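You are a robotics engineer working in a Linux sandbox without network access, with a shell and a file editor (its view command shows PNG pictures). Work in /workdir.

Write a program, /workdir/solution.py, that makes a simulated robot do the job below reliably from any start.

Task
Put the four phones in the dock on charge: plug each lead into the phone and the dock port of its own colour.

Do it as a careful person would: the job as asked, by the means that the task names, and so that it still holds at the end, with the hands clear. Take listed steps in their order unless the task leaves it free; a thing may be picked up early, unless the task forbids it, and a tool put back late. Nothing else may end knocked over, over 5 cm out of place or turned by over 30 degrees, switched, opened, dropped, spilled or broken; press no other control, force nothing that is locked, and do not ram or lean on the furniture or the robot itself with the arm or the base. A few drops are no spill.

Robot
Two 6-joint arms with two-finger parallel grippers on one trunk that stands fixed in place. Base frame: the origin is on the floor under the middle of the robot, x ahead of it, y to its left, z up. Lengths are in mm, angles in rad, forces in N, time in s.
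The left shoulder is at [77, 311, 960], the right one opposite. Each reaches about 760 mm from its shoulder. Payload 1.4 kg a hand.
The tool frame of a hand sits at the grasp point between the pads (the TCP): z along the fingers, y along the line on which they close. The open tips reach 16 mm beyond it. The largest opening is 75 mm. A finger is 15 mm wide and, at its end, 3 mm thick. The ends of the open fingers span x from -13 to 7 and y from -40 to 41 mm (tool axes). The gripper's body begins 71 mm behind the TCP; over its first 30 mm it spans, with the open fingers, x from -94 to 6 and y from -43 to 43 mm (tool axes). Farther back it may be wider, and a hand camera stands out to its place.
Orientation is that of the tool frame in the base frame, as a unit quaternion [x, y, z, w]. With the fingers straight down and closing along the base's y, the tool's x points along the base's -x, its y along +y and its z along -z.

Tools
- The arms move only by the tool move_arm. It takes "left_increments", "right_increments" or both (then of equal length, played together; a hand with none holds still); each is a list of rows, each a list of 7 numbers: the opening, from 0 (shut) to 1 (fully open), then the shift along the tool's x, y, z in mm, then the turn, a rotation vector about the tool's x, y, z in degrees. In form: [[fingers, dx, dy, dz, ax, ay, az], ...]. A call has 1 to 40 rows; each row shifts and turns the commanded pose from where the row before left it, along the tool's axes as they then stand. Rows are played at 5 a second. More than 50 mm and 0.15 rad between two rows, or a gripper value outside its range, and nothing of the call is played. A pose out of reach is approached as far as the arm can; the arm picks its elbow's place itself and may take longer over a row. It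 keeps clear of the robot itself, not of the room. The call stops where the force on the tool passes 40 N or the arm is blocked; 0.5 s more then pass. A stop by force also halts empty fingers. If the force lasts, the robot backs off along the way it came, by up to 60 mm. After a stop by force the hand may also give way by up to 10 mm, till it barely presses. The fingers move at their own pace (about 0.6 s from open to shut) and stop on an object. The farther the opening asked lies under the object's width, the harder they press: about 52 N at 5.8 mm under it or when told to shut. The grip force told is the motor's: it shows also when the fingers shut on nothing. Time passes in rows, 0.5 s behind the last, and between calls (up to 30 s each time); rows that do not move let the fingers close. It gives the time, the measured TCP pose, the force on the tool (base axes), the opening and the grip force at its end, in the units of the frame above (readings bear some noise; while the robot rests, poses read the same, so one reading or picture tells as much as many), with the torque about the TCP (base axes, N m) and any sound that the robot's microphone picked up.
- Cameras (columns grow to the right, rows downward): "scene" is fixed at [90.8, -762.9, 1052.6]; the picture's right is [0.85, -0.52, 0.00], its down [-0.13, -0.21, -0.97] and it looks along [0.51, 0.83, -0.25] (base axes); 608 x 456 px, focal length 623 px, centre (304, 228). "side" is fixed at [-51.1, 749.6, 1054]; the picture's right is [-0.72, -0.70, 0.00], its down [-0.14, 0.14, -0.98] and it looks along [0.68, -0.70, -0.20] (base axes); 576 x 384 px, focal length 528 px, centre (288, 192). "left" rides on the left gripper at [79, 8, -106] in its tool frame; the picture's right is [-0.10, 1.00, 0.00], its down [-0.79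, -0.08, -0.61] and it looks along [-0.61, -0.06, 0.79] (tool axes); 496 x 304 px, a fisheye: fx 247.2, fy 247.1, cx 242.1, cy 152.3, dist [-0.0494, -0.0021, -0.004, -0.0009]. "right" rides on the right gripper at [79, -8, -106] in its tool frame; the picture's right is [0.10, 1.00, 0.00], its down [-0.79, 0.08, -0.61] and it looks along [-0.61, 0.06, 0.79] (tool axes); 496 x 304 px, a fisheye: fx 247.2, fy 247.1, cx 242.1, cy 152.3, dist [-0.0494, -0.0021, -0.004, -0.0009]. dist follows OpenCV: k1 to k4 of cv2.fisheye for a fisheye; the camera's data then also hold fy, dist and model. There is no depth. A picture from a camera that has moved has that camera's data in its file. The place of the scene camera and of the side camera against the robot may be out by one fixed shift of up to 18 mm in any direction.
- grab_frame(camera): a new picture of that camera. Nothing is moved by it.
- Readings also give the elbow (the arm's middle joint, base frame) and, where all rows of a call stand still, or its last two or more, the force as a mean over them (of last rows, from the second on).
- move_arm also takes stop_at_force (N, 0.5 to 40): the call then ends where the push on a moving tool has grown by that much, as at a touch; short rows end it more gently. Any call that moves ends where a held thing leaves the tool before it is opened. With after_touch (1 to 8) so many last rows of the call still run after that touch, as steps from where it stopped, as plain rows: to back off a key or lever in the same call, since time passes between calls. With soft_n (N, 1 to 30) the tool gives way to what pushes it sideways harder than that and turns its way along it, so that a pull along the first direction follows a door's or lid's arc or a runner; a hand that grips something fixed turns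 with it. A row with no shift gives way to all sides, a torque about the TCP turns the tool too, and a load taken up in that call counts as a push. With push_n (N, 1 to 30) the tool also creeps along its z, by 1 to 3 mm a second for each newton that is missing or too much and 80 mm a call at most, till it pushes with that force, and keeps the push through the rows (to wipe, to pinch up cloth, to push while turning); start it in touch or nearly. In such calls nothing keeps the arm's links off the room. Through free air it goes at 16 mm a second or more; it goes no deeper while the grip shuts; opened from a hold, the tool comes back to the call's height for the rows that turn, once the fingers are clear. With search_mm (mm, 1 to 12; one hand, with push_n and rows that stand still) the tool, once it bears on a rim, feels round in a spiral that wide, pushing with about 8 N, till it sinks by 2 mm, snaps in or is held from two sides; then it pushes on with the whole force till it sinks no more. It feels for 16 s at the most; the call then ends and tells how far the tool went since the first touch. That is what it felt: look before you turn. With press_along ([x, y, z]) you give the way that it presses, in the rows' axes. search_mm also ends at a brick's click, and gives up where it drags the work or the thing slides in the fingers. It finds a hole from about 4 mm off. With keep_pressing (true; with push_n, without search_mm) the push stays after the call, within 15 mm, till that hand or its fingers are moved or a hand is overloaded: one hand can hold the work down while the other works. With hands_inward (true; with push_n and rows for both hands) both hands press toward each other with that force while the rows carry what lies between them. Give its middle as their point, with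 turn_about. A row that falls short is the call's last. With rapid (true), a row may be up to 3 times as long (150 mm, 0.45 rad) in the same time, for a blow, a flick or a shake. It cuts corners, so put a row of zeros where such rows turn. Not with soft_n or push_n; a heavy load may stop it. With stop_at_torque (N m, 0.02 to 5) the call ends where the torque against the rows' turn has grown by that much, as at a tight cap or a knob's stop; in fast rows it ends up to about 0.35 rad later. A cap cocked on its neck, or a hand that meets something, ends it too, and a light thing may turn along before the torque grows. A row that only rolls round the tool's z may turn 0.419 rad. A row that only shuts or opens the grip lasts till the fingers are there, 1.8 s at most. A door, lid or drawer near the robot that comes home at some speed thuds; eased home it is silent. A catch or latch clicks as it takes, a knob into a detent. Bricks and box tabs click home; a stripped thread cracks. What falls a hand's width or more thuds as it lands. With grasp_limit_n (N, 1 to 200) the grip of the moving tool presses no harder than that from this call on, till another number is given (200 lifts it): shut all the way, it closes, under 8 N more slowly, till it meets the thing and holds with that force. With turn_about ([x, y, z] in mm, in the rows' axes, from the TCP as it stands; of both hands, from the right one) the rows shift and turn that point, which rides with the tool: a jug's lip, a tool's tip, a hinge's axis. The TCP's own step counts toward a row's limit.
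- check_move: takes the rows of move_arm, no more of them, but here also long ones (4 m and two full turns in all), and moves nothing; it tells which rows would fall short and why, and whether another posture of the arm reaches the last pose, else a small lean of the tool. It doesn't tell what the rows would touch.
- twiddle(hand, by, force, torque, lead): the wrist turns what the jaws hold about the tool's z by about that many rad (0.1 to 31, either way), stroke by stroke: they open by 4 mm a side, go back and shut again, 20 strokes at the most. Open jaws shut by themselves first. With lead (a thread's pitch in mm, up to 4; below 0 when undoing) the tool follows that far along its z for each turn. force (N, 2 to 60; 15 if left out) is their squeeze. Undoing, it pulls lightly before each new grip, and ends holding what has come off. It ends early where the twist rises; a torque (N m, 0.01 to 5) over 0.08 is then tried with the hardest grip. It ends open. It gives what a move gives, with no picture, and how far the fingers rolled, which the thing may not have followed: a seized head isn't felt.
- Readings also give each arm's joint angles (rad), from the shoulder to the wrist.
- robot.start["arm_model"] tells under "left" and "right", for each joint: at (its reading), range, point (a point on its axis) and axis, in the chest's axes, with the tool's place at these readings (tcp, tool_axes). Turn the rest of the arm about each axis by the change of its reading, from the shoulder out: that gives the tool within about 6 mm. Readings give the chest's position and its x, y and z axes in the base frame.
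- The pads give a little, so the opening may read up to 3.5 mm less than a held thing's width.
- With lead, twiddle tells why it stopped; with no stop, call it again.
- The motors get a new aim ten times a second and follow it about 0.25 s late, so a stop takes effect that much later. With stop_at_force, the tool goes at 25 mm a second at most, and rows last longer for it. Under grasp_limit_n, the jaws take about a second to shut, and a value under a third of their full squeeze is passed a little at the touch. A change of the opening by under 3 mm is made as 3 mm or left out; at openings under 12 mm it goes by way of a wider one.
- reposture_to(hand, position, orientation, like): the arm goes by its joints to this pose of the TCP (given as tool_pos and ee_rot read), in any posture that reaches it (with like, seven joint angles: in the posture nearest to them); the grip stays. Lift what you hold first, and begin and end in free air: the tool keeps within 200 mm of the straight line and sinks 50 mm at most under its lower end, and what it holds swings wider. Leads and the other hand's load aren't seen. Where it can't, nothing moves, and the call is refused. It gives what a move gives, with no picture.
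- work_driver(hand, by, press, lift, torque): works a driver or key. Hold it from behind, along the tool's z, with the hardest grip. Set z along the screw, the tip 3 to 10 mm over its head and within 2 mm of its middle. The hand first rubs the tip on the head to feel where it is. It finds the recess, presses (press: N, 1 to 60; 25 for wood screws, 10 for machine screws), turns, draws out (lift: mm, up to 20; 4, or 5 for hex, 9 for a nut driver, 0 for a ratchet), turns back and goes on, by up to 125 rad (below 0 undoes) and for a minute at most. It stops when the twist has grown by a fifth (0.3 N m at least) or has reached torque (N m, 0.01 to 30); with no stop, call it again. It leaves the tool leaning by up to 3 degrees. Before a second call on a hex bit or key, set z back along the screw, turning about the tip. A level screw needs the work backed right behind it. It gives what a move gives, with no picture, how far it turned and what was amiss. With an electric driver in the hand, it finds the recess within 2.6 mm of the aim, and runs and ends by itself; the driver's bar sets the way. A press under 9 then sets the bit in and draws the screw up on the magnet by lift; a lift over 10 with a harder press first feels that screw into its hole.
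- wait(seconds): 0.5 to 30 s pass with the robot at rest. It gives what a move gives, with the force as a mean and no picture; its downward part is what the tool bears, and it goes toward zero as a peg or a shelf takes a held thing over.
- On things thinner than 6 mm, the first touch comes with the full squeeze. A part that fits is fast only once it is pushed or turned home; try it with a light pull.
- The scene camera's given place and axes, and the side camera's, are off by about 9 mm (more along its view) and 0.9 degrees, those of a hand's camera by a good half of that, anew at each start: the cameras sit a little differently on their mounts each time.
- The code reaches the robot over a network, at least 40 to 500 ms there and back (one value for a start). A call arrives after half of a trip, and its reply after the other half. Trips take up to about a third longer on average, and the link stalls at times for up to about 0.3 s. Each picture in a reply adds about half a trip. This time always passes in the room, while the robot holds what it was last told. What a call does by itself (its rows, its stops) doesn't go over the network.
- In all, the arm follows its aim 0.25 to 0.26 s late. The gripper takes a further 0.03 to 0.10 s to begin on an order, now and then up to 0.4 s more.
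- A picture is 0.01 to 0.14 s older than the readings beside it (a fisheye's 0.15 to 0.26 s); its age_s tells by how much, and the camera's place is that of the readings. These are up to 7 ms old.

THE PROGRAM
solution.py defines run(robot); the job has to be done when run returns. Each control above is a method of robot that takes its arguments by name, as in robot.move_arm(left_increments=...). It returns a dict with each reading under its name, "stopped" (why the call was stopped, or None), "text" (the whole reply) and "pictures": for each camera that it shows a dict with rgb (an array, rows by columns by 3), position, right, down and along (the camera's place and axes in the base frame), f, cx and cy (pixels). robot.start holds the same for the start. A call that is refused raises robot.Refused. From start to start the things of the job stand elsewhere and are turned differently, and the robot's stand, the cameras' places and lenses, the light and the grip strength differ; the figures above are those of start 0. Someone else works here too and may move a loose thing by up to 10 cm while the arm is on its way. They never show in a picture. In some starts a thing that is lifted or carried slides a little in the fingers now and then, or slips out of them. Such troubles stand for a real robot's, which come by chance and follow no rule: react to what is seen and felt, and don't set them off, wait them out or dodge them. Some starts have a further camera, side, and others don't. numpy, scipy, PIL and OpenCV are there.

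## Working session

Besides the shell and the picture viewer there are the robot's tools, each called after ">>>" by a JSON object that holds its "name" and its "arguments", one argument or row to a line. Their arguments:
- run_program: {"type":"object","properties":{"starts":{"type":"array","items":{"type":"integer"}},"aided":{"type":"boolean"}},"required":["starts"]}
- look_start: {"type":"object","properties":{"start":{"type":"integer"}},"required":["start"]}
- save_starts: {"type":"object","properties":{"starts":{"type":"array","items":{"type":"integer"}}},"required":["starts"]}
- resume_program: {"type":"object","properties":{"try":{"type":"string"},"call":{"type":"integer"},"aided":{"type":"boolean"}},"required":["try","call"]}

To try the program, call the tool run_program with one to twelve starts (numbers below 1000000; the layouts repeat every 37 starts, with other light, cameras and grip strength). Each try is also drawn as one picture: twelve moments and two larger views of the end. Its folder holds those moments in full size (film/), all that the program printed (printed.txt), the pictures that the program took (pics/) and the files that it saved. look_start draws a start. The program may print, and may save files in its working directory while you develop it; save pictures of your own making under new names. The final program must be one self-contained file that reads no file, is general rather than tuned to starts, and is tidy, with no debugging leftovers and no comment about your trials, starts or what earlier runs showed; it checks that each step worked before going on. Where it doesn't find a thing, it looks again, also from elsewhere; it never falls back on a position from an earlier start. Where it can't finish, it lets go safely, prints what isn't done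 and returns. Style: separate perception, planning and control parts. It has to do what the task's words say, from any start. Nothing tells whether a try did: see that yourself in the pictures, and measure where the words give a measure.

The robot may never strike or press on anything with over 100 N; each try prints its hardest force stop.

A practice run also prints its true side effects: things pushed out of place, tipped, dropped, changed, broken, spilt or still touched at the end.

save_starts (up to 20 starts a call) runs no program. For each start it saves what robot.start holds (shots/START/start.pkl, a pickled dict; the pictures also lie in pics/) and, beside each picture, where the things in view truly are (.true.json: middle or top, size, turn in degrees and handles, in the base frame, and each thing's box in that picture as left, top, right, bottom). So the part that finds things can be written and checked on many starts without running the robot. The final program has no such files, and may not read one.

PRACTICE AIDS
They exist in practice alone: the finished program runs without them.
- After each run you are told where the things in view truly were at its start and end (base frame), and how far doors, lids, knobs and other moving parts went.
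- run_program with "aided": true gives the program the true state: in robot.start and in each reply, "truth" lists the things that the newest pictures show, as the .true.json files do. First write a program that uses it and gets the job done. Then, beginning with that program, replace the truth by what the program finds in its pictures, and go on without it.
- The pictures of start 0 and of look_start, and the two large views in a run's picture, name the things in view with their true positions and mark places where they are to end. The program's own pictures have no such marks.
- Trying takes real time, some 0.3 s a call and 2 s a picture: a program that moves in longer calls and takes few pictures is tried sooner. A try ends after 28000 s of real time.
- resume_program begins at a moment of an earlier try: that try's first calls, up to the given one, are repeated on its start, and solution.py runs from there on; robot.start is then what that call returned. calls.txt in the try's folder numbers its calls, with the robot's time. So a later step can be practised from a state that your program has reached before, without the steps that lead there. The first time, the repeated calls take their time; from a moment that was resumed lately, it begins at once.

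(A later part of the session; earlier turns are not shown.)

```bash
cd /workdir; cat src/e_control.py
```

```text
# ======================================================================================
# Control
# ======================================================================================

HOLD_FORCE = 23.0
# Force and pitch of the pushes on a plug, one after another; the last ones rock a plug that jams.
STRAIGHT_PUSHES = ((6, 0), (10, 0), (13, 0), (15, 0), (17, 0), (19, 0), (21, 0))
ROCKING_PUSHES = ((20, 4), (20, -4), (22, 8), (22, -8), (23, 0))
# A tip that has not gone on into its port at this force stands on the rim.
ENTRY_FORCE = 17
# A hand that is seen this far beyond home has slid along the plug; one that is only felt so far beyond it drives the dock away.
SLIP_LIMIT, GIVE_LIMIT = 4.0, 12.0
AIM_OFFSETS = ((0, -0.3), (0, -1.5), (0, 1.2), (1.5, -0.3), (-1.5, -0.3))
# A hand that touches the bench lies about this much higher than the camera makes it.
TOUCH_HEIGHT = 1.0
# How far the fingertips give way for each newton across them, unseen by the motors.
HAND_GIVE = 0.3
# How far a hand that carries the dock by its wall goes before the dock follows.
PINCH_GIVE = 10.0
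# In an arm that is straighter than this, the joints' friction reads as a great force.
LEAST_ELBOW_BEND = 0.62


class Arm:
    """One arm with its gripper and camera, moved by true hand poses in the dock frame."""

    def __init__(self, robot, side, dock):
        self.robot, self.side, self.dock = robot, side, dock
        self.sign = 1 if side == "left" else -1
        self.chain = Chain(robot.start, side)
        self.calibration = Calibration(self.chain, level(0, 0, BENCH_HEIGHT))
        self.partner = self.sighting = self.load = self.braced = None
        self.opening, self.adrift = FULL_OPENING, False
        self.note(robot.start)
        self.command = self.read
        self.mount = self.given_mount = invert(self.read) @ Picture(robot.start["pictures"][side]).read_pose

    def note(self, reply):
        tool = frame(Rotation.from_quat(reply[self.side + "_ee_rot"]).as_matrix(), reply[self.side + "_tool_pos"])
        self.read = tool @ frame(origin=TIP_CORNER)
        self.posture = list(reply[self.side + "_joint angles"])
        self.angles = self.chain.inverse(self.read, np.array(self.posture)[Chain.JOINTS])[0]
        self.width = reply[self.side + "_gripper_width"]
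        self.force = np.array(reply[self.side + "_force"])

    @property
    def hand(self):
        return self.calibration.hand(self.angles)

    @property
    def shoulder(self):
        return carry(invert(self.calibration.dock), self.chain.points[0])

    @property
    def camera(self):
        return self.hand @ self.mount

    def reading_for(self, hand):
        return self.chain.forward(self.calibration.angles(hand, self.angles)[0])[0]

    def rows_through(self, readings, speed=None):
        """Rows that ease from pose to pose; without a speed, one long row for each."""
        rows, to_tool, angles = [], frame(origin=-TIP_CORNER), self.chain.inverse(self.command, self.angles)[0]
        for start, end in zip([self.command] + readings, readings):
            move = untwist(invert(start @ to_tool) @ end @ to_tool)
            before, angles = angles, self.chain.inverse(end, angles)[0]
            length = max(np.linalg.norm(move[:3]), 6 * np.linalg.norm(move[3:]), 300 * np.abs(angles - before).max())
            count = 1 + int(8 * length / speed) if speed else 1
            shift = move[:3]
            for share in np.diff(-np.cos(np.linspace(0, np.pi, count + 1)) / 2):
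                rows.append([self.opening / FULL_OPENING, *(share * shift).tolist(), *(share * move[3:]).tolist()])
                shift = shift @ twist([0, 0, 0, *share * move[3:]])[:3, :3]
        return rows

    def play(self, readings, speed=60, rest=2):
        """Send the arm through poses as its motors read them, then let it come to rest."""
        rows = self.rows_through(readings, speed) + [[self.opening / FULL_OPENING] + [0.0] * 6] * rest
        for first in range(0, len(rows), 40):
            before = self.read
            reply = self.robot.move_arm(**{self.side + "_increments": rows[first:first + 40]})
            self.note(reply)
            self.dock.hear(reply)
            moved = untwist(invert(before) @ self.read)
            self.calibration.travel(np.linalg.norm(moved[:3]) + 3 * np.linalg.norm(moved[3:]))
            if reply["stopped"] or "out of reach" in reply["text"]:
                for arm in (self, self.partner) if reply["stopped"] else (self,):
                    arm.note(reply)
                    arm.command, arm.adrift = arm.read, True
                raise Trouble(f"the {self.side} arm was held up")
        if readings:
            self.command = readings[-1]

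    def anchor(self):
        """After a stop the commanded pose is only roughly known: set it anew, in free air."""
        if self.adrift:
            self.command, self.adrift = self.read, False
            tool = self.command @ frame(origin=-TIP_CORNER)
            self.note(self.robot.reposture_to(hand=self.side, position=tool[:3, 3].tolist(), like=self.posture,
                                              orientation=Rotation.from_matrix(tool[:3, :3]).as_quat().tolist()))

    def move(self, *hands, speed=100):
        """Go through poses in free air; part of the lag that is left is allowed for from then on."""
        self.play([self.reading_for(hand) for hand in hands], speed, rest=4)
        self.command = shifted(self.command, (self.read[:3, 3] - self.command[:3, 3]) / 2)

    def rise(self):
        """Lift a low hand straight up, leaning it otherwise on the way if the arm needs that."""
        if self.hand[2, 3] < TRAVEL_HEIGHT - 10:
            tops = [at_height(self.hand, TRAVEL_HEIGHT) @ twist([0, 0, 0, 0, turn, 0]) for turn in (0, 10, -10, 20, -20)]
            self.move(next((top for top in tops if self.can_reach(top)), tops[0]), speed=230)

    def fly(self, hand, opening):
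        """Go up, across and down to a pose; the fingers open wide only well above the things."""
        if opening > self.opening + 10:
            self.rise()
        self.opening = opening
        self.move(*route(self.hand, hand), speed=230)

    def spans(self, hand):
        """Whether the joints get to a pose with the elbow still bent and none at its end."""
        angles, miss = self.calibration.angles(hand, self.angles)
        return miss < 0.5 and angles[2] > LEAST_ELBOW_BEND and np.abs(angles[:, None] - self.chain.limits).min() > 0.06

    def can_reach(self, *hands):
        """Whether the arm gets through these poses without meeting the robot itself."""
        if not all(self.spans(hand) for hand in hands):
            return False
        rows = self.rows_through([self.reading_for(hand) for hand in hands])
        return "fall short" not in self.robot.check_move(**{self.side + "_increments": rows})["text"]

    def fly_near(self, hand):
        """Go with open fingers to a high pose, or as near to it as the arm gets with ease."""
        self.rise()
        easy = (self.shoulder + (330, -self.sign * 40, 0) - hand[:3, 3]) * (1, 1, 0)
        for share, lean in sorted(itertools.product(np.arange(0, 1, 0.08), range(0, 31, 3)), key=lambda way: way[0] + way[1] / 40):
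            nearer = shifted(hand, share * easy) @ twist([0, 0, 0, 0, -lean, 0])
            if self.spans(shifted(nearer, (20, 0, 0))) and self.can_reach(*route(self.hand, nearer)):
                return self.fly(nearer, FULL_OPENING)
        raise Trouble(f"the {self.side} arm has no way to go")

    def brace(self):
        """Before bearing on something, note the command and by how much the joints trail it."""
        self.braced = self.command, self.chain.inverse(self.command, self.angles)[0] - self.angles

    def press(self, hand, force, point=(0, 0, 0)):
        """Bear with a force at a point of the hand, which is to have this pose under it.

        The joints are springs: each is aimed on by its unloaded lag and by its share of the load.
        """
        force = self.calibration.dock[:3, :3] @ force
        load = self.chain.forward(self.angles)[1].T @ np.r_[force, np.cross(self.read[:3, :3] @ point, force)]
        aim = self.calibration.angles(hand, self.angles)[0] + self.braced[1] + load / Chain.STIFFNESS
        self.play([self.chain.forward(aim)[0]])

    def ease_off(self, shift):
        """If the arm bears on something, take it back to where it was braced, and on by a shift."""
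        if self.braced:
            command, self.braced = self.braced[0], None
            self.calibration.loosen_dock(1.5)
            self.play([shifted(command, self.calibration.dock[:3, :3] @ shift)], speed=50)

    def set_opening(self, opening):
        self.opening, self.load = opening, None
        self.play([], rest=3)

    def settle(self, hand, point=(0, 0, 0), tolerance=(1.0, 1.0, 1.0), tries=5):
        """Work off the joints' lag until a point of the hand is where this pose puts it, or meets something."""
        free = self.force
        for _ in range(tries):
            miss = carry(hand, point) - carry(self.hand, point)
            there = np.all(np.abs(miss) < tolerance) and np.linalg.norm(untwist(invert(hand) @ self.hand)[3:]) < 1.2
            if there or np.linalg.norm(self.force - free) > 14:
                return
            self.play([self.reading_for(hand) @ invert(self.read) @ self.command], rest=1)

    def photograph(self):
        reply = self.robot.grab_frame(camera=self.side)
        self.dock.hear(reply)
        picture = Picture(reply["pictures"][self.side])
        picture.hide_fingers(invert(self.mount), self.width)
        if self.load is not None:
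            picture.hide(carry(invert(self.mount), self.load))
        return picture

    def look(self, play=0.5):
        """Take a picture; if it shows the dock, learn from it where the hand is."""
        self.calibration.loosen(play)
        picture, hand = self.photograph(), self.hand
        self.sighting = fit_dock(picture, hand, self.mount, self.calibration.doubt(self.angles),
                                 self.dock.paints, self.dock.plug_boxes())
        if self.sighting:
            self.calibration.absorb(self.angles, hand @ twist(self.sighting.values), self.sighting.information)
        return picture


def locate_dock(arm):
    """Find the dock and where the camera sits on the hand, and calibrate the arm on both."""
    pictures = []
    for x, y, z, yaw, tilt in ((330, 90, 200, 0, 15), (330, -20, 220, 0, 20), (380, 120, 200, -10, 25), (300, 200, 240, -15, 10)):
        arm.calibration = Calibration(arm.chain, level(0, 0, BENCH_HEIGHT))
        arm.fly_near(hand_pose((x, arm.sign * y, z), arm.sign * yaw, tilt))
        found = search_dock(arm.photograph(), arm.read @ arm.mount)
        if found is None:
            continue
        arm.calibration = Calibration(arm.chain, found[0])
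        mount = None
        while mount is None and len(pictures) < 6:
            arm.fly_near(hand_pose((20 - 15 * len(pictures), arm.sign * (300 + 20 * len(pictures)), 130), 0, 0))
            pictures.append(arm.photograph())
            mount = find_camera_mount(pictures, arm.given_mount)
        if mount is None:
            break
        arm.mount, arm.dock.paints = mount, found[1]
        sightings = 0
        for x, y, z, yaw, tilt in ((-30, 100, 150, 0, 5), (-20, 30, 130, 0, 15), (-10, 60, 105, 20, 25), (-15, 190, 105, -25, 10)):
            arm.fly_near(hand_pose((x, arm.sign * y, z), arm.sign * yaw, tilt))
            arm.look()
            sightings += arm.sighting is not None
        if sightings >= 3 and arm.sighting:
            return
        pictures = pictures[-1:]
    raise Trouble(f"the {arm.side} camera did not find the dock")


def park(arm):
    """Take the load off the hand, lift it straight up and take it aside."""
    arm.ease_off(2 * X_AXIS)
    aside = hand_pose((20, arm.sign * max(300, arm.sign * arm.shoulder[1]), 150), 0, 5)
    if apart(arm.hand, aside) > 20:
        arm.fly_near(aside)
    arm.anchor()


def slide_dock(arm, start, way, distance, weight=0.0):
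    """Take the braced hand along a way till the dock, met at start, has slid so far, pushing no harder than it takes.

    A hand that bears some of the dock's weight keeps its height. Another gives way upwards, since
    bearing down would make the dock stick and then lurch.
    """
    force, lift, gone = 2.0, weight, (arm.hand - start)[:3, 3] @ way
    while gone - HAND_GIVE * force < distance - 2 and force < 30 and (arm.width > 1 or not weight):
        rise = 0 if weight else np.clip(arm.hand[2, 3] - start[2, 3], -4, 10)
        arm.press(shifted(start, (gone + 2) * way + rise * Z_AXIS), force * way + lift * Z_AXIS)
        step = (arm.hand - start)[:3, 3] @ way - gone
        gone += step
        force += 2.0 * (step < 1.5) - 1.0 * (step > 3.5)
        lift = weight or np.clip(lift + 0.5 * (arm.force[2] + 2), -5, 16)
    arm.ease_off((gone - HAND_GIVE * force) * way)


def push_dock(arm, touching, way, distance):
    """Slide the dock with shut fingers that meet it at this pose."""
    before = shifted(touching, -7 * way)
    if not arm.can_reach(*route(arm.hand, before)):
        raise Trouble("there is no room to push the dock")
    arm.fly(at_height(before, 75), 0)
    sight_dock(arm)
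    arm.move(before, speed=60)
    arm.brace()
    slide_dock(arm, touching, way, distance)
    park(arm)


def lift_dock(arm, distance):
    """Take the dock's rear wall by the corner, raise that a little and carry it away from the arm's side."""
    hand = hand_pose((DOCK_DEPTH - 2.5, arm.sign * (DOCK_HALF_WIDTH - 8.5), RAIL_TOP - 3), -arm.sign * 90, 10)
    above, way = shifted(hand, 10 * Z_AXIS), -arm.sign * Y_AXIS
    if not arm.can_reach(*route(arm.hand, hand)):
        raise Trouble("the dock's corner is out of reach")
    arm.fly(shifted(hand, 25 * way + 30 * Z_AXIS), FULL_OPENING)
    arm.opening = 18
    for _ in range(2):
        arm.look()
        arm.move(above)
        arm.settle(above, tolerance=(0.6, 0.6, 1))
    arm.brace()
    for height, force in ((5, 0), (1, 0), (0, 3), (0, 6)):
        arm.press(shifted(hand, height * Z_AXIS), -force * Z_AXIS)
    try:
        arm.set_opening(0)
        if not 3 < arm.width < 9:
            raise Trouble("the fingers missed the dock's wall")
        hand = arm.hand
        for force in (0, 6, 10, 13, 16, 19, 22):
            arm.press(at_height(hand, arm.hand[2, 3] + 1), force * Z_AXIS)
            if arm.hand[2, 3] - hand[2, 3] > 5 + HAND_GIVE * force:
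                break
        slide_dock(arm, at_height(hand, arm.hand[2, 3]), way, distance + PINCH_GIVE, force)
    finally:
        arm.set_opening(18)
    park(arm)


def seat_phones(arm):
    """With open fingers, push the two phones on the arm's side back against the dock's rear wall."""
    touching = hand_pose((-10, arm.sign * RAILS_Y[1], PHONE_PORT_Z - 5), 0, 30)
    before = shifted(touching, -14 * X_AXIS)
    if arm.can_reach(*route(arm.hand, before)):
        arm.fly(at_height(before, 75), FULL_OPENING)
        arm.look()
        arm.move(before, speed=60)
        arm.brace()
        for short, force in ((7, 0), (0, 2), (0, 5), (0, 8)):
            arm.press(shifted(touching, -short * X_AXIS), force * X_AXIS)
        park(arm)


def touch_bench(arm, hand):
    """Lower the fingertips from a little above this pose till they stand lightly on the bench."""
    above = shifted(hand, 6 * Z_AXIS)
    arm.move(above, speed=60)
    arm.settle(above)
    lag, free = invert(arm.read) @ arm.command, arm.force[2]
    for height in np.arange(2.0, -15, -2.0):
        before = arm.hand[2, 3]
        arm.play([arm.reading_for(shifted(hand, height * Z_AXIS)) @ lag], rest=1)
        behind, sunk, push = arm.hand[2, 3] - height, before - arm.hand[2, 3], arm.force[2] - free
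        if (behind > 2.6 and sunk < 1.2) or (behind > 1 and push > 10):
            for relief in arm.hand[2, 3] + np.array([-1.0, 0.0, 1.0]):
                if arm.force[2] - free > 8 and relief > height:
                    arm.play([arm.reading_for(at_height(hand, relief)) @ lag], rest=1)
            return
    raise Trouble("the fingers did not meet the bench")


def pick_up(arm, grip):
    """Take a lying plug from just above it. Returns its pose in the hand."""
    shape, paint, pose = grip.plug.shape, grip.plug.paint, grip.plug.pose
    stance = invert(flat(pose)) @ grip.hand
    hand = flat(pose) @ level(-2.5, 0, 0) @ stance
    for tries_left in (2, 1, 0):
        touch_bench(arm, hand)
        picture = arm.look()
        pose = at_height(pose, arm.hand[2, 3] - hand[2, 3] - TOUCH_HEIGHT + shape.height / 2)
        refined = refine_plug(picture, arm.camera, shape, paint, pose)
        if refined is not None:
            pose = refined
        elif paint_shown(picture, arm.camera, shape, paint, pose) < 0.5:
            raise Trouble("the plug is not between the fingers")
        hand = flat(pose) @ stance
        miss = (arm.hand[:3, 3] - hand[:3, 3]) @ flat(pose)[:3, :3]
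        if (abs(miss[0]) < 2 and abs(miss[1]) < 3) or not tries_left:
            break
        arm.move(shifted(arm.hand, 6 * Z_AXIS), speed=60)
    # The closing pads turn the plug in line with them and draw it to their middle.
    bench = flat(arm.hand, arm.hand[2, 3] - hand[2, 3] - TOUCH_HEIGHT) @ invert(flat(stance))
    held = invert(arm.hand) @ bench @ level(-miss[0], 0, shape.height / 2)
    close_on(arm, shape, held, play=1.8 if grip.kind == PLUG_IN else 6.0)
    return held


def close_on(arm, shape, held, play=1.8):
    """Shut the fingers on a plug; open them again unless they feel its width."""
    opening = arm.opening
    arm.set_opening(0)
    width = arm.width
    if abs(width - (shape.width - 1.2)) > play:
        arm.set_opening(opening)
        raise Trouble(f"the grip closed to {width:.1f} mm on the {shape.name} plug")
    arm.load = plug_hull(shape, held)


def pinch_cord(arm, grip):
    """Take the cord of a lying plug from just above it."""
    site = flat(grip.hand)
    found = BenchMap(arm.look(), arm.camera, arm.dock.boxes(), site[:3, 3], 50).cord_near(grip.plug.paint, site)
    if found is None:
        raise Trouble("the cord is not where it was")
    hand = found @ invert(site) @ grip.hand
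    if clearance(carry(hand, hand_hull(grip.opening)), arm.dock.boxes()) < 1:
        raise Trouble("the cord lies too near the dock")
    touch_bench(arm, hand)
    arm.set_opening(0)


def put_down(arm, way):
    """Set down what the fingers hold at the end of a way, and lift them clear of it."""
    try:
        arm.move(*way[:-1])
        touch_bench(arm, way[-1])
    finally:
        arm.set_opening(arm.width + 10)
        arm.move(shifted(arm.hand, HOVER_HEIGHT * Z_AXIS))


def rake(arm, way):
    """From just above the first pose of a way, draw the shut fingertips lightly over the bench."""
    arm.look()
    touch_bench(arm, way[0])
    lag, rise = invert(arm.read) @ arm.command, (arm.hand[2, 3] - way[0][2, 3]) * Z_AXIS
    arm.play([arm.reading_for(shifted(hand, rise)) @ lag for hand in way[1:]], speed=80)
    arm.move(shifted(arm.hand, HOVER_HEIGHT * Z_AXIS))


def check_hold(arm, shape):
    if arm.width < shape.width - 4:
        raise Trouble("the plug slipped out of the fingers")


def sight_dock(arm):
    """A picture that shows the dock where it is expected."""
    for play in (0.5, 2.0):
        picture = arm.look(play)
        if arm.sighting:
            return picture
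    raise Trouble("the dock is not where it was")


def examine_plug(arm, shape, paint, held, port):
    """The pose that a plug has in the hand now, after it was taken as held."""
    check_hold(arm, shape)
    now = find_held_plug(arm.look(), arm.mount, shape, paint, held)
    if now is None:
        raise Trouble("the plug does not show between the fingers")
    if np.linalg.norm(untwist(invert(held) @ now)[3:]) > 15 or not can_plug_in(arm, shape, now, port):
        raise Trouble("the plug has tipped in the fingers")
    arm.load = plug_hull(shape, now)
    return now


def hold_dock(arm, port_y):
    """Press the dock down with shut fingers, so that it stays put while a plug is pushed in."""
    hand = next((pose for pose in hold_poses(arm, port_y) if arm.can_reach(*route(arm.hand, pose))), None)
    if hand is None:
        raise Trouble("the other hand cannot reach the dock to hold it")
    above = shifted(hand, 16 * Z_AXIS)
    arm.fly(above, 0)
    arm.look()
    arm.settle(above, tolerance=(3, 1, 3))
    arm.brace()
    for share in (0, 0.5, 1):
        arm.press(at_height(hand, min(RAIL_TOP, arm.hand[2, 3])), -share * HOLD_FORCE * Z_AXIS)
    if arm.force[2] < HOLD_FORCE / 3:
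        raise Trouble("the holding hand does not bear on the dock")


def line_up(arm, shape, held, aim):
    """Bring the tip of the held plug onto the axis of a port, then just before it.

    Returns False if it meets the dock too early, as a plug does that has slid forward in the fingers.
    """
    gap = max(5.0, -carry(arm.hand @ held, shape.tip * X_AXIS)[0])
    arm.move(*(before_port(aim, shape, distance) @ invert(held) for distance in (gap, 5.0)), speed=60)
    sight_dock(arm)
    goal = before_port(aim, shape, 2.0) @ invert(held)
    for _ in range(6):
        arm.settle(goal, carry(held, shape.tip * X_AXIS), (1.0, 0.4, 0.4), tries=3)
        check_hold(arm, shape)
        sight_dock(arm)
        miss = untwist(invert(aim) @ arm.hand @ held @ level(shape.tip + 2.0, 0, 0))
        if np.all(np.abs(miss) < (1.5, 0.6, 0.7, 1.5, 1.5, 1.5)):
            break
    return miss[0] > -2


def push_in(arm, shape, held, aim, pushes):
    """Creep along a port till the plug's tip meets something, push with growing force till it
    snaps home, then take the force off. Returns whether the tip went into the port."""
    tip, snaps = carry(held, shape.tip * X_AXIS), arm.dock.snaps

    def place():
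        return carry(invert(aim) @ arm.hand, tip)

    def depth():
        return place()[0]

    def hand_for(goal, pitch=0, aside=(0, 0)):
        return aim @ twist([0, *aside, 0, pitch, 0]) @ level(goal - shape.tip, 0, 0) @ invert(held)

    for goal in depth() + np.arange(1.5, 7, 1.5):
        arm.brace()
        depths = [depth()]
        arm.settle(hand_for(goal), tip, (0.6, 0.4, 0.4), tries=2)
        if depth() < goal - 1 or depth() > 3:
            break
    calibration, entered, trim = copy.deepcopy(arm.calibration), depth() > 4, np.zeros(3)
    with contextlib.suppress(Trouble):
        for force, pitch in pushes:
            if pitch and depths[-1] > shape.tip - 0.7:
                break
            # The port guides the plug: the hand follows it rather than bear against its sides.
            aside, push = np.clip(place()[1:], (-1.5, -2.5), (1.5, 0.5)), np.array([force, 0, -2.0 * entered])
            arm.press(hand_for(np.clip(depths[-1], 0, shape.tip) + 1.5, pitch, aside), push + trim, tip)
            if arm.dock.snaps > snaps:
                break
            arm.look(1.5)
            if arm.sighting or depth() > shape.tip + GIVE_LIMIT:
                depths.append(depth())
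                if depths[-1] > shape.tip + SLIP_LIMIT:
                    entered &= not arm.sighting
                    break
                entered |= depths[-1] > min(max(depths[1], 0) + 1.2, 4.5)
                if force >= ENTRY_FORCE and not entered:
                    break
            # Make up for what the felt push lacks; a hand that bears upwards would tip the plug and jam it.
            lacking = push + arm.force @ arm.calibration.dock[:3, :3]
            trim = np.clip(trim + 0.6 * (lacking - np.clip(lacking, -1.5, 1.5)), (0, 0, -18), (9, 0, 0))
    if arm.dock.snaps > snaps:
        entered, depths[1:] = True, [shape.tip]
    arm.calibration = calibration
    # The joints' friction leaves the fingers a little high when the load comes off.
    arm.ease_off((depths[-1] - depths[0] if entered else -2, 0, -1))
    return entered


def insert(arm, shape, paint, held, port):
    """Plug the held plug in, trying again a little aside where it meets the rim."""
    plain_view = arm.hand
    for y, z in AIM_OFFSETS:
        aim = shifted(port, (0, y, z))
        now = examine_plug(arm, shape, paint, held, port)
        if not line_up(arm, shape, now, aim):
            arm.move(before_port(aim, shape, 10) @ invert(now), plain_view, speed=60)
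            break
        if push_in(arm, shape, now, aim, STRAIGHT_PUSHES + ROCKING_PUSHES):
            return
        arm.move(before_port(aim, shape, 5) @ invert(now), plain_view, speed=60)
        arm.settle(plain_view, tolerance=(3, 5, 3), tries=2)
    raise Trouble("the plug would not go in")


def grasp_in_port(arm, shape, pose):
    """Take hold of a plug that stands part way in its port. Returns its pose in the hand."""
    held = holding(shape, GRIP_TILTS[shape][-1])
    hand = pose @ invert(held)
    for height in (60, 14):
        arm.fly(shifted(hand, height * Z_AXIS), shape.width + 8)
        arm.look()
    sight_dock(arm)
    arm.move(hand, speed=60)
    arm.settle(hand)
    close_on(arm, shape, held)
    return held
```

```bash
cd /workdir; cat src/b_perception.py
```

```text
# ======================================================================================
# Perception
# ======================================================================================

# Spans of (log(R/G), log(B/G)) from glare to shade: the four colours, then grey, wood and other things around.
HUE_SPANS = np.array([[[0.17, -0.92], [0.2, -2.1]], [[0.22, 0.5], [0.55, 0.95]], [[-0.58, -0.36], [-1.2, -0.58]],
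                      [[0.48, -0.52], [0.72, -1.25]], [[0, 0], [0.17, -0.56]], [[-0.15, -0.5], [0, -0.6]],
                      [[-0.55, 0.08], [-0.4, 0.6]], [[0.55, 0], [1.5, 0]]], np.float32)
HUES = HUE_SPANS.mean(axis=1)
DARK = -1

# Points on the edges of a model, with the way out of its paint, the way along the edge and the
# index of the paint's colour (or DARK).
Outline = namedtuple("Outline", "points outward along paint")
Fit = namedtuple("Fit", "values pose information inliers share snugness")


def join(outlines):
    return Outline(*(np.concatenate(parts) for parts in zip(*outlines)))


def select(outline, keep):
    return Outline(*(part[keep] for part in outline))


def edge(start, end, places, outward, paint):
    start, end = np.asarray(start, float), np.asarray(end, float)
    count = len(places)
    return Outline(start + np.outer(places, end - start), np.tile(outward, (count, 1)).astype(float),
                   np.tile(unit(end - start), (count, 1)), np.full(count, paint))


def rectangle(middle, half_u, half_v, counts, paint, hole=False):
    """The outline of a painted rectangle, or of a rectangular hole in paint."""
    sides = []
    for across, along, count in ((half_v, half_u, counts[0]), (half_u, half_v, counts[1])):
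        places = np.linspace(0.14, 0.86, count) if count > 1 else [0.5]
        for side in (across, -across):
            sides.append(edge(middle + side - along, middle + side + along, places,
                              unit(-side if hole else side), paint))
    return join(sides)


def dock_outline(paints, eye, plug_boxes):
    """The coloured squares on the dock's front, the ports and the screens, as far as seen from eye."""
    front, top = [], []
    for slot, paint in enumerate(paints):
        port, phone_port = port_pose(slot, WIDE)[:3, 3], port_pose(slot, SLIM)[:3, 3]
        front += [rectangle(port - 0.8 * Z_AXIS, 15 * Y_AXIS, 14.65 * Z_AXIS, (8, 8), paint),
                  rectangle(port, 7.05 * Y_AXIS, 3.25 * Z_AXIS, (5, 1), paint, hole=True),
                  rectangle(phone_port, 5.5 * Y_AXIS, 2.2 * Z_AXIS, (4, 2), paint, hole=True)]
        screen = np.array([69.8, phone_port[1], DOCK_TOP])
        top.append(rectangle(screen, 63.7 * X_AXIS, 30.5 * Y_AXIS, (14, 6), paint, hole=True))
    outline = join([select(face, unit(eye - face.points) @ normal > 0.14)
                    for face, normal in ((join(front), -X_AXIS), (join(top), Z_AXIS))])
    return select(outline, in_sight(outline.points, eye, plug_boxes))


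def fingertip_outline(opening):
    """The fingertips as the hand's own camera sees them, in the hand frame."""
    parts = []
    for side in (1, -1):
        corners = np.array([[0, 5.6, -16], [0, 2.75, 0], [0, 0, 0], [-11, 0, -0.2], [-23, 0, -13.6]])
        corners[:, 1] = side * (corners[:, 1] + opening / 2)
        places = (np.linspace(0.05, 0.88, 8), (0.35, 0.5, 0.65), np.linspace(0.25, 0.9, 4), np.linspace(0.15, 0.95, 6))
        outwards = (side * Y_AXIS, Z_AXIS, -side * Y_AXIS, -side * Y_AXIS)
        parts += [edge(a, b, p, o, DARK) for a, b, p, o in zip(corners, corners[1:], places, outwards)]
    return join(parts)


def plug_outline(shape, paint, eye):
    """The silhouette of a plug's body from eye, less what its cord hides.

    The plug frame has its origin where the metal tip leaves the body, and x along the tip.
    """
    half = np.array([shape.length, shape.width, shape.height]) / 2 - PLUG_ROUNDING
    middle = np.array([-shape.length / 2, 0, 0])
    parts = []
    for axis, count in enumerate((7, 9, 4)):
        along = np.eye(3)[axis]
        for signs in itertools.product((1, -1), repeat=2):
            corner = np.insert(np.array(signs, float), axis, 0.0)
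            centre = middle + corner * half
            normal = unit(np.cross(along, eye - centre))
            normal *= np.sign(normal @ corner)
            if np.all(normal * corner >= 0):
                rim, reach = centre + PLUG_ROUNDING * normal, along * (half[axis] - 0.8)
                parts.append(edge(rim - reach, rim + reach, np.linspace(0, 1, count), normal, paint))
    outline = join(parts)
    cord = np.outer(-shape.length - np.arange(0, 22, 2.0), X_AXIS) - eye
    sights = unit(outline.points - eye)
    misses = np.linalg.norm(np.cross(sights[:, None], cord[None]), axis=2)
    return select(outline, (misses > np.interp(np.arange(11), (0, 5), (4.2, 3.3))).all(axis=1))


class Picture:
    """A picture of a hand camera, with its lens and a map of how like each colour it is."""

    def __init__(self, data):
        self.rgb = data["rgb"].astype(np.float32)
        self.focal = np.array([data["f"], data.get("fy", data["f"])])
        self.centre = np.array([data["cx"], data["cy"]])
        self.lens = np.r_[np.array(data["dist"])[::-1], 1.0]
        self.read_pose = frame(rotation_of([data["right"], data["down"], data["along"]]), data["position"])
        smooth = cv2.GaussianBlur(self.rgb, (0, 0), 0.7) + 3
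        self.hue = np.log(smooth[..., [0, 2]] / smooth[..., 1:2])
        offset, span = self.hue[:, :, None] - HUE_SPANS[:, 0], HUE_SPANS[:, 1] - HUE_SPANS[:, 0]
        offset -= np.clip((offset * span).sum(axis=-1) / (span ** 2).sum(axis=-1), 0, 1)[..., None] * span
        distance = (offset ** 2).sum(axis=-1) / (2 * 0.14 ** 2)
        weight = np.exp(distance.min(axis=-1, keepdims=True) - distance)
        self.brightness = smooth.max(axis=-1)
        lit = (cv2.GaussianBlur(self.brightness, (0, 0), 1.5) > 12).astype(np.float32)
        self.visible = cv2.erode(lit, np.ones((7, 7), np.uint8), borderValue=0)
        self.likeness = (weight / weight.sum(axis=-1, keepdims=True))[..., :4] * lit[..., None]

    def project(self, points):
        radius = np.hypot(points[..., 0], points[..., 1]) + 1e-9
        angle = np.arctan2(radius, points[..., 2])
        bent = np.where(angle < 1.45, angle * np.polyval(self.lens, angle ** 2), 9.0)
        return points[..., :2] * (bent / radius)[..., None] * self.focal + self.centre

    @staticmethod
    def sample(image, pixels):
        flat = pixels.reshape(-1, 2).astype(np.float32)
        grid = np.vstack([flat, np.zeros((-len(flat) % 512, 2), np.float32)]).reshape(-1, 512, 2)
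        values = cv2.remap(image, grid, None, cv2.INTER_LINEAR).reshape(-1, *image.shape[2:])
        return values[:len(flat)].reshape(pixels.shape[:-1] + image.shape[2:])

    def hide(self, points):
        """Take what a body with these corners covers out of the visible part."""
        hull = cv2.convexHull(np.rint(self.project(points)).astype(np.int32))
        cv2.fillConvexPoly(self.visible, hull, 0.0)
        cv2.polylines(self.visible, [hull], True, 0.0, 3)

    def hide_fingers(self, hand_in_camera, opening):
        for side in (1, -1):
            rings = [[[x, side * (opening / 2 + y), z] for x, y in ((0, 0), (0, thick), (far, 0), (far / 2, thick))]
                     for z, far, thick in FINGER_SECTIONS]
            for low, high in zip(rings, rings[1:]):
                self.hide(carry(hand_in_camera, low + high))


def find_edges(picture, pose, outline, reach, masked, on_bench):
    """Search across each point of an outline for its edge, up to reach pixels either way.

    Returns the places found, the directions of search and which of them can be trusted.
    """
    pixels = picture.project(carry(pose, outline.points))
    along = unit(picture.project(carry(pose, outline.points + outline.along)) - pixels)
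    across = np.c_[along[:, 1], -along[:, 0]]
    scale = ((picture.project(carry(pose, outline.points + outline.outward)) - pixels) * across).sum(axis=1)
    across *= np.sign(scale)[:, None]
    steps = np.arange(-reach - 3, reach + 3.01, 0.5)
    line = pixels[:, None] + steps[:, None] * across[:, None]
    rgb = sum(picture.sample(picture.rgb, line + 0.8 * k * along[:, None]) for k in (-1, 0, 1)) / 3
    change = 2 * gaussian_filter1d(rgb, 1.2, axis=1, order=1)
    contrast = np.linalg.norm(change - 0.6 * change.mean(axis=2, keepdims=True), axis=2)
    inner, outer = slice(2, -10), slice(10, -2)
    if DARK in outline.paint:
        light = rgb.max(axis=2)
        fitting = 1.0 * (light[:, outer] > 1.4 * light[:, inner]) * (light[:, inner] < 110)
    else:
        likeness = np.take_along_axis(picture.sample(picture.likeness, line), outline.paint[:, None, None], 2)[..., 0]
        colour = np.linalg.norm(rgb - rgb.mean(axis=2, keepdims=True), axis=2) * likeness
        fitting = np.where((likeness[:, inner] > 0.3) & (colour[:, outer] < 0.6 * colour[:, inner]), 1.0, 0.25 * (reach <= 2))
        if on_bench:
            hue = picture.sample(picture.hue, line)
            gain = ((hue[:, inner] - hue[:, outer]) * unit(HUES[outline.paint, None] - hue[:, outer])).sum(axis=2)
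            plain = picture.sample(picture.likeness, line)[:, outer].sum(axis=2) < 0.3
            fitting = np.maximum(fitting, plain * np.clip((gain - 0.06) / 0.25, 0, 1))
    fitting *= (contrast[:, 6:-6] >= contrast[:, 5:-7]) & (contrast[:, 6:-6] > contrast[:, 7:-5])
    score = fitting * contrast[:, 6:-6] * np.exp(-0.5 * (steps[6:-6] / (0.8 * reach)) ** 2)
    rows, best = np.arange(len(pixels)), score.argmax(axis=1) + 6
    before, peak, after = contrast[rows, best - 1], contrast[rows, best], contrast[rows, best + 1]
    offset = steps[best] + 0.25 * np.clip((before - after) / np.minimum(before - 2 * peak + after, -1e-6), -2, 2)
    seen = np.abs(scale) > 0.25
    if masked:
        seen &= picture.sample(picture.visible, pixels) > 0.99
    return pixels + offset[:, None] * across, across, seen & (score.max(axis=1) > 1.2), seen


def fit_outline(picture, outline, place, spread, start=None, reaches=(3, 2, 1.5), masked=True):
    """Fit a model's edges to a picture.

    place(values) is the model's pose in the camera, and the values are expected to be zero
    within spread. outline is an Outline, or a function of the camera's place in the model.
    """
    spread = np.asarray(spread, float)
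    values = np.zeros(len(spread)) if start is None else np.array(start, float)
    for reach in reaches:
        pose = place(values)
        edges = outline(invert(pose)[:3, 3]) if callable(outline) else outline
        found, across, good, seen = find_edges(picture, pose, edges, reach, masked, callable(outline))
        points, found, across = edges.points[good], found[good], across[good]
        noise = max(0.4, reach / 4)

        def misfit(trial):
            return ((picture.project(carry(place(trial), points)) - found) * across).sum(axis=1) / noise

        for _ in range(4):
            error = misfit(values)
            slopes = np.stack([(misfit(values + 0.01 * step) - error) / 0.01 for step in np.eye(len(values))], axis=1)
            weighted = slopes.T / (1 + error ** 2)
            information = weighted @ slopes / 2
            values -= np.linalg.solve(information + np.diag(spread ** -2), weighted @ error / 2 + values / spread ** 2)
    errors, count = np.abs(misfit(values)) * noise, max(1, seen.sum())
    inliers = int((errors < 0.7).sum())
    return Fit(values, place(values), information, inliers, inliers / count, np.exp(-2 * errors ** 2).sum() / count)


def find_camera_mount(pictures, given_mount):
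    """Where the camera truly sits on the hand, from pictures of the wide open fingers."""
    outline = fingertip_outline(FULL_OPENING)
    lateral = np.arange(-15, 15.1, 1.5)
    shifts = np.array(list(itertools.product(lateral, lateral, np.arange(-27, 27.1, 3))))
    to_camera = invert(given_mount)
    rim = carry(to_camera, outline.points)[None] - shifts[:, None]
    outward = 1.3 * outline.outward @ to_camera[:3, :3].T
    lens = pictures[0]
    inside, outside = lens.project(rim - outward), lens.project(rim + outward)
    score = 0
    for picture in pictures:
        light = np.log(picture.brightness + 10)
        score = score + np.clip(picture.sample(light, outside) - picture.sample(light, inside), -0.3, 0.7).sum(axis=1)
    start = np.r_[shifts[score.argmax()], 0, 0, 0]
    fits = [fit_outline(picture, outline, lambda v: invert(given_mount @ twist(v)), [8, 8, 15, 0.4, 0.4, 0.4],
                        start, masked=False) for picture in pictures]
    best = max(fit.share for fit in fits)
    good = [fit.values for fit in fits if fit.share > 0.8 * best]
    return given_mount @ twist(np.median(good, axis=0)) if best > 0.8 else None


def dock_marks():
    """Points that show the colour of a slot (positive weight) or must not: x, y, z, slot, weight."""
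    marks = []
    for slot, (port_y, phone_y) in enumerate(zip(DOCK_PORTS_Y, PHONE_PORTS_Y)):
        marks += [(0, port_y + y, DOCK_PORT_Z + z, slot, 1.0) for y in (-10, 10) for z in (-9, 8)]
        marks += [(0, port_y + y, DOCK_PORT_Z + z, slot, -0.7) for y, z in ((-24, 0), (24, 0), (0, -23))]
        marks += [(0, phone_y + y, PHONE_PORT_Z + 1, slot, 1.0) for y in (-26, -14, 14, 26)]
        marks += [(x, phone_y + y, DOCK_TOP - 1, slot, 0.7) for x in (20, 55, 90, 125) for y in (-33.5, 33.5)]
        marks += [(x, phone_y + y, DOCK_TOP, slot, -0.7) for x in (22, 110) for y in (-16, 16)]
    return np.array(marks, float)


def score_dock_poses(picture, poses, blur):
    """For each pose of the dock in the camera, how well each slot shows each colour."""
    marks = dock_marks()
    points = np.einsum("kij,nj->kni", poses[:, :3, :3], marks[:, :3]) + poses[:, None, :3, 3]
    shown = picture.sample(cv2.GaussianBlur(picture.likeness, (0, 0), blur), picture.project(points))
    return (shown * marks[:, 4, None].astype(np.float32)).reshape(len(poses), 4, -1, 4).sum(axis=2)


def search_dock(picture, camera):
    """Search the bench for the dock. Returns its pose in camera's frame of reference and the
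    colours of its slots from left to right, or None."""
    orders = np.array(list(itertools.permutations(range(4))))
    to_camera = invert(camera)
    best, spans = np.array([470.0, 0.0, BENCH_HEIGHT, 0.0]), ((220, 7), (330, 7), (0, 1), (24, 6))
    for blur in (3.0, 1.5, 0.8):
        grid = best + np.array(list(itertools.product(*(np.arange(-s, s + 0.1, step) for s, step in spans))))
        turns = Rotation.from_rotvec(np.outer(grid[:, 3], Z_AXIS), degrees=True).as_matrix()
        poses = np.tile(np.eye(4), (len(grid), 1, 1))
        poses[:, :3, :3], poses[:, :3, 3] = turns, grid[:, :3]
        shown = np.concatenate([score_dock_poses(picture, to_camera @ part, blur)
                                for part in np.array_split(poses, 1 + len(poses) // 4000)])
        totals = shown[:, np.arange(4), orders].sum(axis=2)
        index, order = np.unravel_index(totals.argmax(), totals.shape)
        best, spans = grid[index], ((18, 3), (18, 3), (18, 6), (6, 1.5))
    if totals.max() < 14 or np.sort(shown[index, np.arange(4), orders[order]])[1] < 1.5:
        return None
    return level(*best), tuple(orders[order])


def fit_dock(picture, hand, mount, doubt, paints, plug_boxes):
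    """Fit the dock's edges; the values are the correction of the expected hand pose, whose
    covariance is doubt."""
    outline = dock_outline(paints, (hand @ mount)[:3, 3], plug_boxes)
    if len(outline.points) < 30:
        return None
    spread = 2 * np.sqrt(np.diag(doubt)) + 0.3

    def place(values):
        return invert(hand @ twist(values) @ mount)

    fit = fit_outline(picture, outline, place, spread)
    start, scatter = np.zeros(6), np.linalg.cholesky(doubt + 1e-4 * np.eye(6))
    if fit.share < 0.75:
        random = np.random.default_rng(0)
        for size, blur in ((1.3, 3.0), (0.5, 1.5), (0.2, 0.8)):
            trials = start + size * random.normal(size=(1500, 6)) @ scatter.T
            shown = score_dock_poses(picture, np.array([place(trial) for trial in trials]), blur)
            start = trials[shown[:, np.arange(4), paints].sum(axis=1).argmax()]
        fit = max(fit, fit_outline(picture, outline, place, spread, start, (5, 3, 2, 1.5)), key=lambda f: f.inliers)
    return fit if fit.share > 0.58 and fit.inliers > 35 else None


def fit_plug(picture, camera, shape, paint, pose, spread, reaches=(3, 2, 1.5), with_front=True):
    """Fit a plug's silhouette near an expected pose. Returns the fit and the pose found."""
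    centre = frame(origin=(-shape.length / 2, 0, 0))

    def outline(eye):
        edges = plug_outline(shape, paint, eye)
        return select(edges, with_front | (edges.points[:, 0] < -3))

    fit = fit_outline(picture, outline, lambda v: invert(camera) @ pose @ centre @ twist(v) @ invert(centre),
                      spread, reaches=reaches)
    return fit, camera @ fit.pose


class BenchMap:
    """A picture's colours laid out on the bench at the height of a lying plug, 1 mm a cell.

    What the fingers or the given boxes hide is left out.
    """

    def __init__(self, picture, camera, boxes, middle, radius):
        self.corner = np.asarray(middle[:2], float) - radius
        x, y = np.meshgrid(*(self.corner[:, None] + np.arange(2 * radius + 1)))
        cells, eye = np.dstack([x, y, np.full_like(x, 4.5)]), camera[:3, 3]
        pixels = picture.project(carry(invert(camera), cells))
        seen = (picture.sample(picture.visible, pixels) > 0.99) & (np.hypot(x - eye[0], y - eye[1]) < 2.2 * eye[2])
        self.seen = (seen & in_sight(cells, eye, boxes)).astype(np.float32)
        self.likeness = picture.sample(picture.likeness, pixels) * self.seen[..., None]
        self.hue = picture.sample(picture.hue, pixels)

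    def at(self, points):
        return Picture.sample(self.likeness, np.asarray(points)[..., :2] - self.corner)

    def share_seen(self, points):
        return Picture.sample(self.seen, np.asarray(points)[..., :2] - self.corner).mean()

    def is_bare(self, paint, place):
        """Whether the bench shows about a place, but no plug of this colour."""
        disc = [place[:2] + (x, y) for x in range(-12, 13, 2) for y in range(-12, 13, 2) if np.hypot(x, y) <= 12]
        seen = self.share_seen(disc)
        return seen > 0.5 and self.at(disc)[:, paint].mean() < 0.25 * seen

    def plug_candidates(self, paint, count):
        """The most plug-like places of a colour: the body's middle and its yaw."""
        x, y = np.meshgrid(*[np.arange(-24, 25.0)] * 2)
        yaws = np.arange(-180, 180, 7.5)
        image = np.ascontiguousarray(self.likeness[..., paint])
        scores = []
        for yaw in np.radians(yaws):
            along, across = x * np.cos(yaw) + y * np.sin(yaw), y * np.cos(yaw) - x * np.sin(yaw)
            body = (np.abs(along) < 11) & (np.abs(across) < 5.5)
            neck = (np.abs(along + 18) < 4) & (np.abs(across) < 2)
            shoulders = (np.abs(along + 19) < 3) & (np.abs(np.abs(across) - 6) < 1.5)
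            ahead = (np.abs(along - 19.5) < 2.5) & (np.abs(across) < 7)
            sides = []
            for side in (1, -1):
                flank = (np.abs(along) < 12) & (np.abs(across - 11.5 * side) < 2)
                parts = (1, body), (0.4, neck), (-0.3, shoulders), (-0.7, flank), (-0.5, ahead)
                kernel = sum(weight * part / part.sum() for weight, part in parts).astype(np.float32)
                sides.append(cv2.filter2D(image, -1, kernel, borderType=cv2.BORDER_CONSTANT))
            # The lead's other plug may lie against one side.
            scores.append(0.7 * np.maximum(*sides) + 0.3 * np.minimum(*sides))
        score = np.max(scores, axis=0)
        peaks = np.argwhere((score == maximum_filter(score, 15)) & (score > 0.55))
        peaks = sorted(peaks, key=lambda peak: -score[tuple(peak)])[:count]
        return [(self.corner + (column, row), yaws[np.argmax([s[row, column] for s in scores])]) for row, column in peaks]

    def follow_cord(self, paint, plug, shape):
        """Poses along the cord from a plug's rear, 5 mm apart, each with x towards the plug."""
        bends = np.array([0, -5, 5, -10, 10, -18, 18, -28, 28])
        point, yaw, sites = carry(plug, [-shape.length - 8, 0, 0])[:2], heading(plug), []
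        for _ in range(36):
            ways = -np.c_[np.cos(np.radians(yaw + bends)), np.sin(np.radians(yaw + bends))]
            shown = np.sqrt(self.at(point + ways[:, None] * np.arange(3, 16, 2)[:, None])[..., paint]).mean(axis=1)
            best = np.argmax(shown - 0.002 * np.abs(bends))
            point, yaw = point + 5 * ways[best], yaw + bends[best]
            sites.append(level(*point, 0, yaw))
        return sites

    def cord_near(self, paint, site):
        """The pose of the cord next to an expected one, or None."""
        trials = [site @ level(0, y, 0, yaw) for y in np.arange(-16, 16.1, 1) for yaw in np.arange(-30, 31, 5)]
        strips = np.array([[[x, y, 0] for x in range(-12, 13, 2)] for y in (0, -1, 1, -6, 6)])
        scores = [self.at(carry(trial, strips))[..., paint].mean(axis=1) @ (0.4, 0.3, 0.3, -0.5, -0.5) for trial in trials]
        return trials[np.argmax(scores)] if max(scores) > 0.25 else None

    def lies_over(self, plug, paint):
        """Whether the cord just behind a plug lies over a cord of this colour: that then shows on
        both sides of it, but nowhere runs across unbroken."""
        places = np.arange(-9, 9.1)
        spans = np.array([carry(site @ level(x, 0, 0, yaw), np.outer(places, X_AXIS))[:, :2] - self.corner
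                          for site in self.follow_cord(plug.paint, plug.pose, plug.shape)[:16]
                          for x in range(-2, 3) for yaw in range(30, 151, 10)])
        spans = spans[Picture.sample(self.seen, spans).min(axis=1) > 0.99]
        if len(spans) < 200:
            return False
        tint, ends = Picture.sample(self.hue, spans) @ unit(HUES[paint] - HUES[plug.paint]), np.abs(places) >= 5
        tint -= np.median(tint[:, ends])
        return tint[:, ends].min(axis=1).max() > 0.15 and tint.min(axis=1).max() < 0


# A plug seen lying on the bench: how well it fitted, from how far, and the map that it was found on.
Lying = namedtuple("Lying", "shape paint pose quality distance bench")


def middle_of(plug):
    return carry(plug.pose, -plug.shape.length / 2 * X_AXIS)


def coincide(plug, other):
    """Whether two sightings are of the same body."""
    return np.linalg.norm((middle_of(plug) - middle_of(other))[:2]) < 12


def best_reading(sightings, worth):
    """The sightings, one of each shape at the most, that are worth most together."""
    pairs = [pair for pair in itertools.combinations(sightings, 2) if pair[0].shape is not pair[1].shape and not coincide(*pair)]
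    return list(max([(), *zip(sightings), *pairs], key=lambda plugs: sum(map(worth, plugs))))


def find_plugs(picture, camera, bench, paint, shapes):
    """The plugs of one lead that a picture shows lying on the bench."""
    found = []
    for place, yaw in bench.plug_candidates(paint, 4):
        for shape in shapes:
            pose = level(*place, shape.height / 2, yaw) @ level(shape.length / 2, 0, 0)
            fit, pose = fit_plug(picture, camera, shape, paint, pose, [8, 8, 1.5, 2, 2, 15], (5, 3, 2, 1.5))
            rim = carry(pose, [[x, y, 0] for x in (-shape.length - 3, 2) for y in (-3, 3)])
            neck = bench.at(carry(pose, [[-shape.length - 4, 0, 0]]))[0, paint]
            tip = picture.sample(picture.likeness, picture.project(carry(fit.pose, [[3.5, 0, shape.height / 2]])))[0, paint]
            if fit.share > 0.5 and fit.inliers >= 10 and bench.share_seen(rim) > 0.7 and neck > 0.3:
                quality = fit.snugness - abs(fit.values[2]) / 20 - 0.4 * tip
                found.append(Lying(shape, paint, pose, quality, apart(camera, pose), bench))
    return best_reading(found, lambda plug: plug.quality - 0.37)


def merge_sightings(old, new, bench):
    """Of two sightings of one body the newer is kept, unless it is from much farther away. An
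    old one is also dropped where a new map shows the bench bare."""
    old = [plug for plug in old if not bench.is_bare(plug.paint, middle_of(plug))
           and not any(coincide(plug, other) and other.distance < plug.distance + 40 for other in new)]
    return old + [plug for plug in new if not any(coincide(plug, other) for other in old)]


def refine_plug(picture, camera, shape, paint, pose):
    """The pose of a plug that lies at a known height near an expected one, or None."""
    fits = [fit_plug(picture, camera, shape, paint, pose @ level(x, y, 0), [4, 4, 0.3, 1, 1, 4], (5, 3, 2, 1.5))
            for x, y in ((0, 0), (-7, 0), (7, 0), (0, 5), (0, -5), (-7, 5), (-7, -5))]
    fit, pose = max(fits, key=lambda entry: entry[0].inliers)
    return pose if fit.share > 0.45 and fit.inliers >= 10 else None


def paint_shown(picture, camera, shape, paint, pose):
    """How much of its colour shows on the rear half of a plug that is expected to have this pose."""
    rear = [[x - shape.length, y, shape.height / 2] for x in (1.5, 5, 9) for y in (-3.5, 0, 3.5)]
    return picture.sample(picture.likeness, picture.project(carry(invert(camera) @ pose, rear)))[:, paint].mean()


def find_held_plug(picture, mount, shape, paint, held):
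    """The pose of a plug between the pads (in the hand frame), or None if it does not show.

    It was taken as held, but may have slid or tipped since. That shows in three edges: its tint
    begins at the bottom of its rear and ends at the front of its top, and the light changes
    between these two faces.
    """
    eye = carry(invert(held), mount[:3, 3])
    pivot = frame(origin=(13 - shape.length, 0, 0))
    across = unit(np.cross(Y_AXIS, eye - pivot[:3, 3]))
    offsets = np.arange(-9, 9.01, 0.1)
    tint, top = picture.hue @ unit(HUES[paint]).astype(np.float32), shape.height / 2 - 0.3
    corners = np.array([[0.3 - shape.length, 0, -top], [0.3 - shape.length, 0, top], [-1.4, 0, top]])

    def step_in(image, corner, shares):
        line = corner + np.outer(shares, shape.width * Y_AXIS)
        pixels = picture.project(carry(invert(mount) @ held, line + offsets[:, None, None] * across))
        return 10 * gaussian_filter1d(picture.sample(image, pixels).mean(axis=1), 4, order=1)

    flanks, middle = np.array([-0.38, -0.32, -0.26, 0.26, 0.32, 0.38]), np.linspace(-0.33, 0.33, 9)
    steps = (np.minimum(step_in(tint, corners[0], flanks), 0.3),
             np.minimum(np.abs(step_in(np.log(picture.brightness + 5), corners[1], flanks)), 0.25),
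             -2 * step_in(tint, corners[2], middle))
    best = (0, None, None)
    for pitch in np.arange(-30, 30.1, 0.5):
        tipped = pivot @ twist([0, 0, 0, 0, pitch, 0]) @ invert(pivot)
        bottom, rear, front = (np.interp(offsets + moved, offsets, step) for moved, step in zip((carry(tipped, corners) - corners) @ across, steps))
        likely = 0.3 * np.exp(-(pitch / 5) ** 2 - (offsets / 1.5) ** 2) - (pitch / 50) ** 2
        score = (bottom + rear + front + likely) * (front > 0.2)
        if score.max() > best[0]:
            best = score.max(), pitch, offsets[score.argmax()] + (carry(tipped, corners[2]) - corners[2]) @ across
    if best[1] is None:
        return None
    tipped = pivot @ twist([0, 0, 0, 0, best[1] * np.clip(abs(best[1]) / 3 - 1, 0, 1), 0]) @ invert(pivot)
    return held @ shifted(tipped, (best[2] - (carry(tipped, corners[2]) - corners[2]) @ across) * across)


def find_seated_plug(picture, camera, shape, paint, port):
    """How far a plug stands out of its port, or None if it does not show there.

    Its front is left out of the fit, since the port around it has the same colour. Its cord may turn it a little.
    """
    fits = [fit_plug(picture, camera, shape, paint, port @ level(-out, 0, 0, yaw), [4, 0.4, 0.3, 0.4, 1, 0.7], with_front=False)
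            for yaw in (0, 3, -3, 6, -6) for out in (0, shape.tip / 2, shape.tip)]
    fit, pose = max(fits, key=lambda entry: entry[0].inliers)
    if fit.share < 0.45 or fit.inliers < 9 or paint_shown(picture, camera, shape, paint, pose) < 0.5:
        return None
    return port[0, 3] - pose[0, 3]
```

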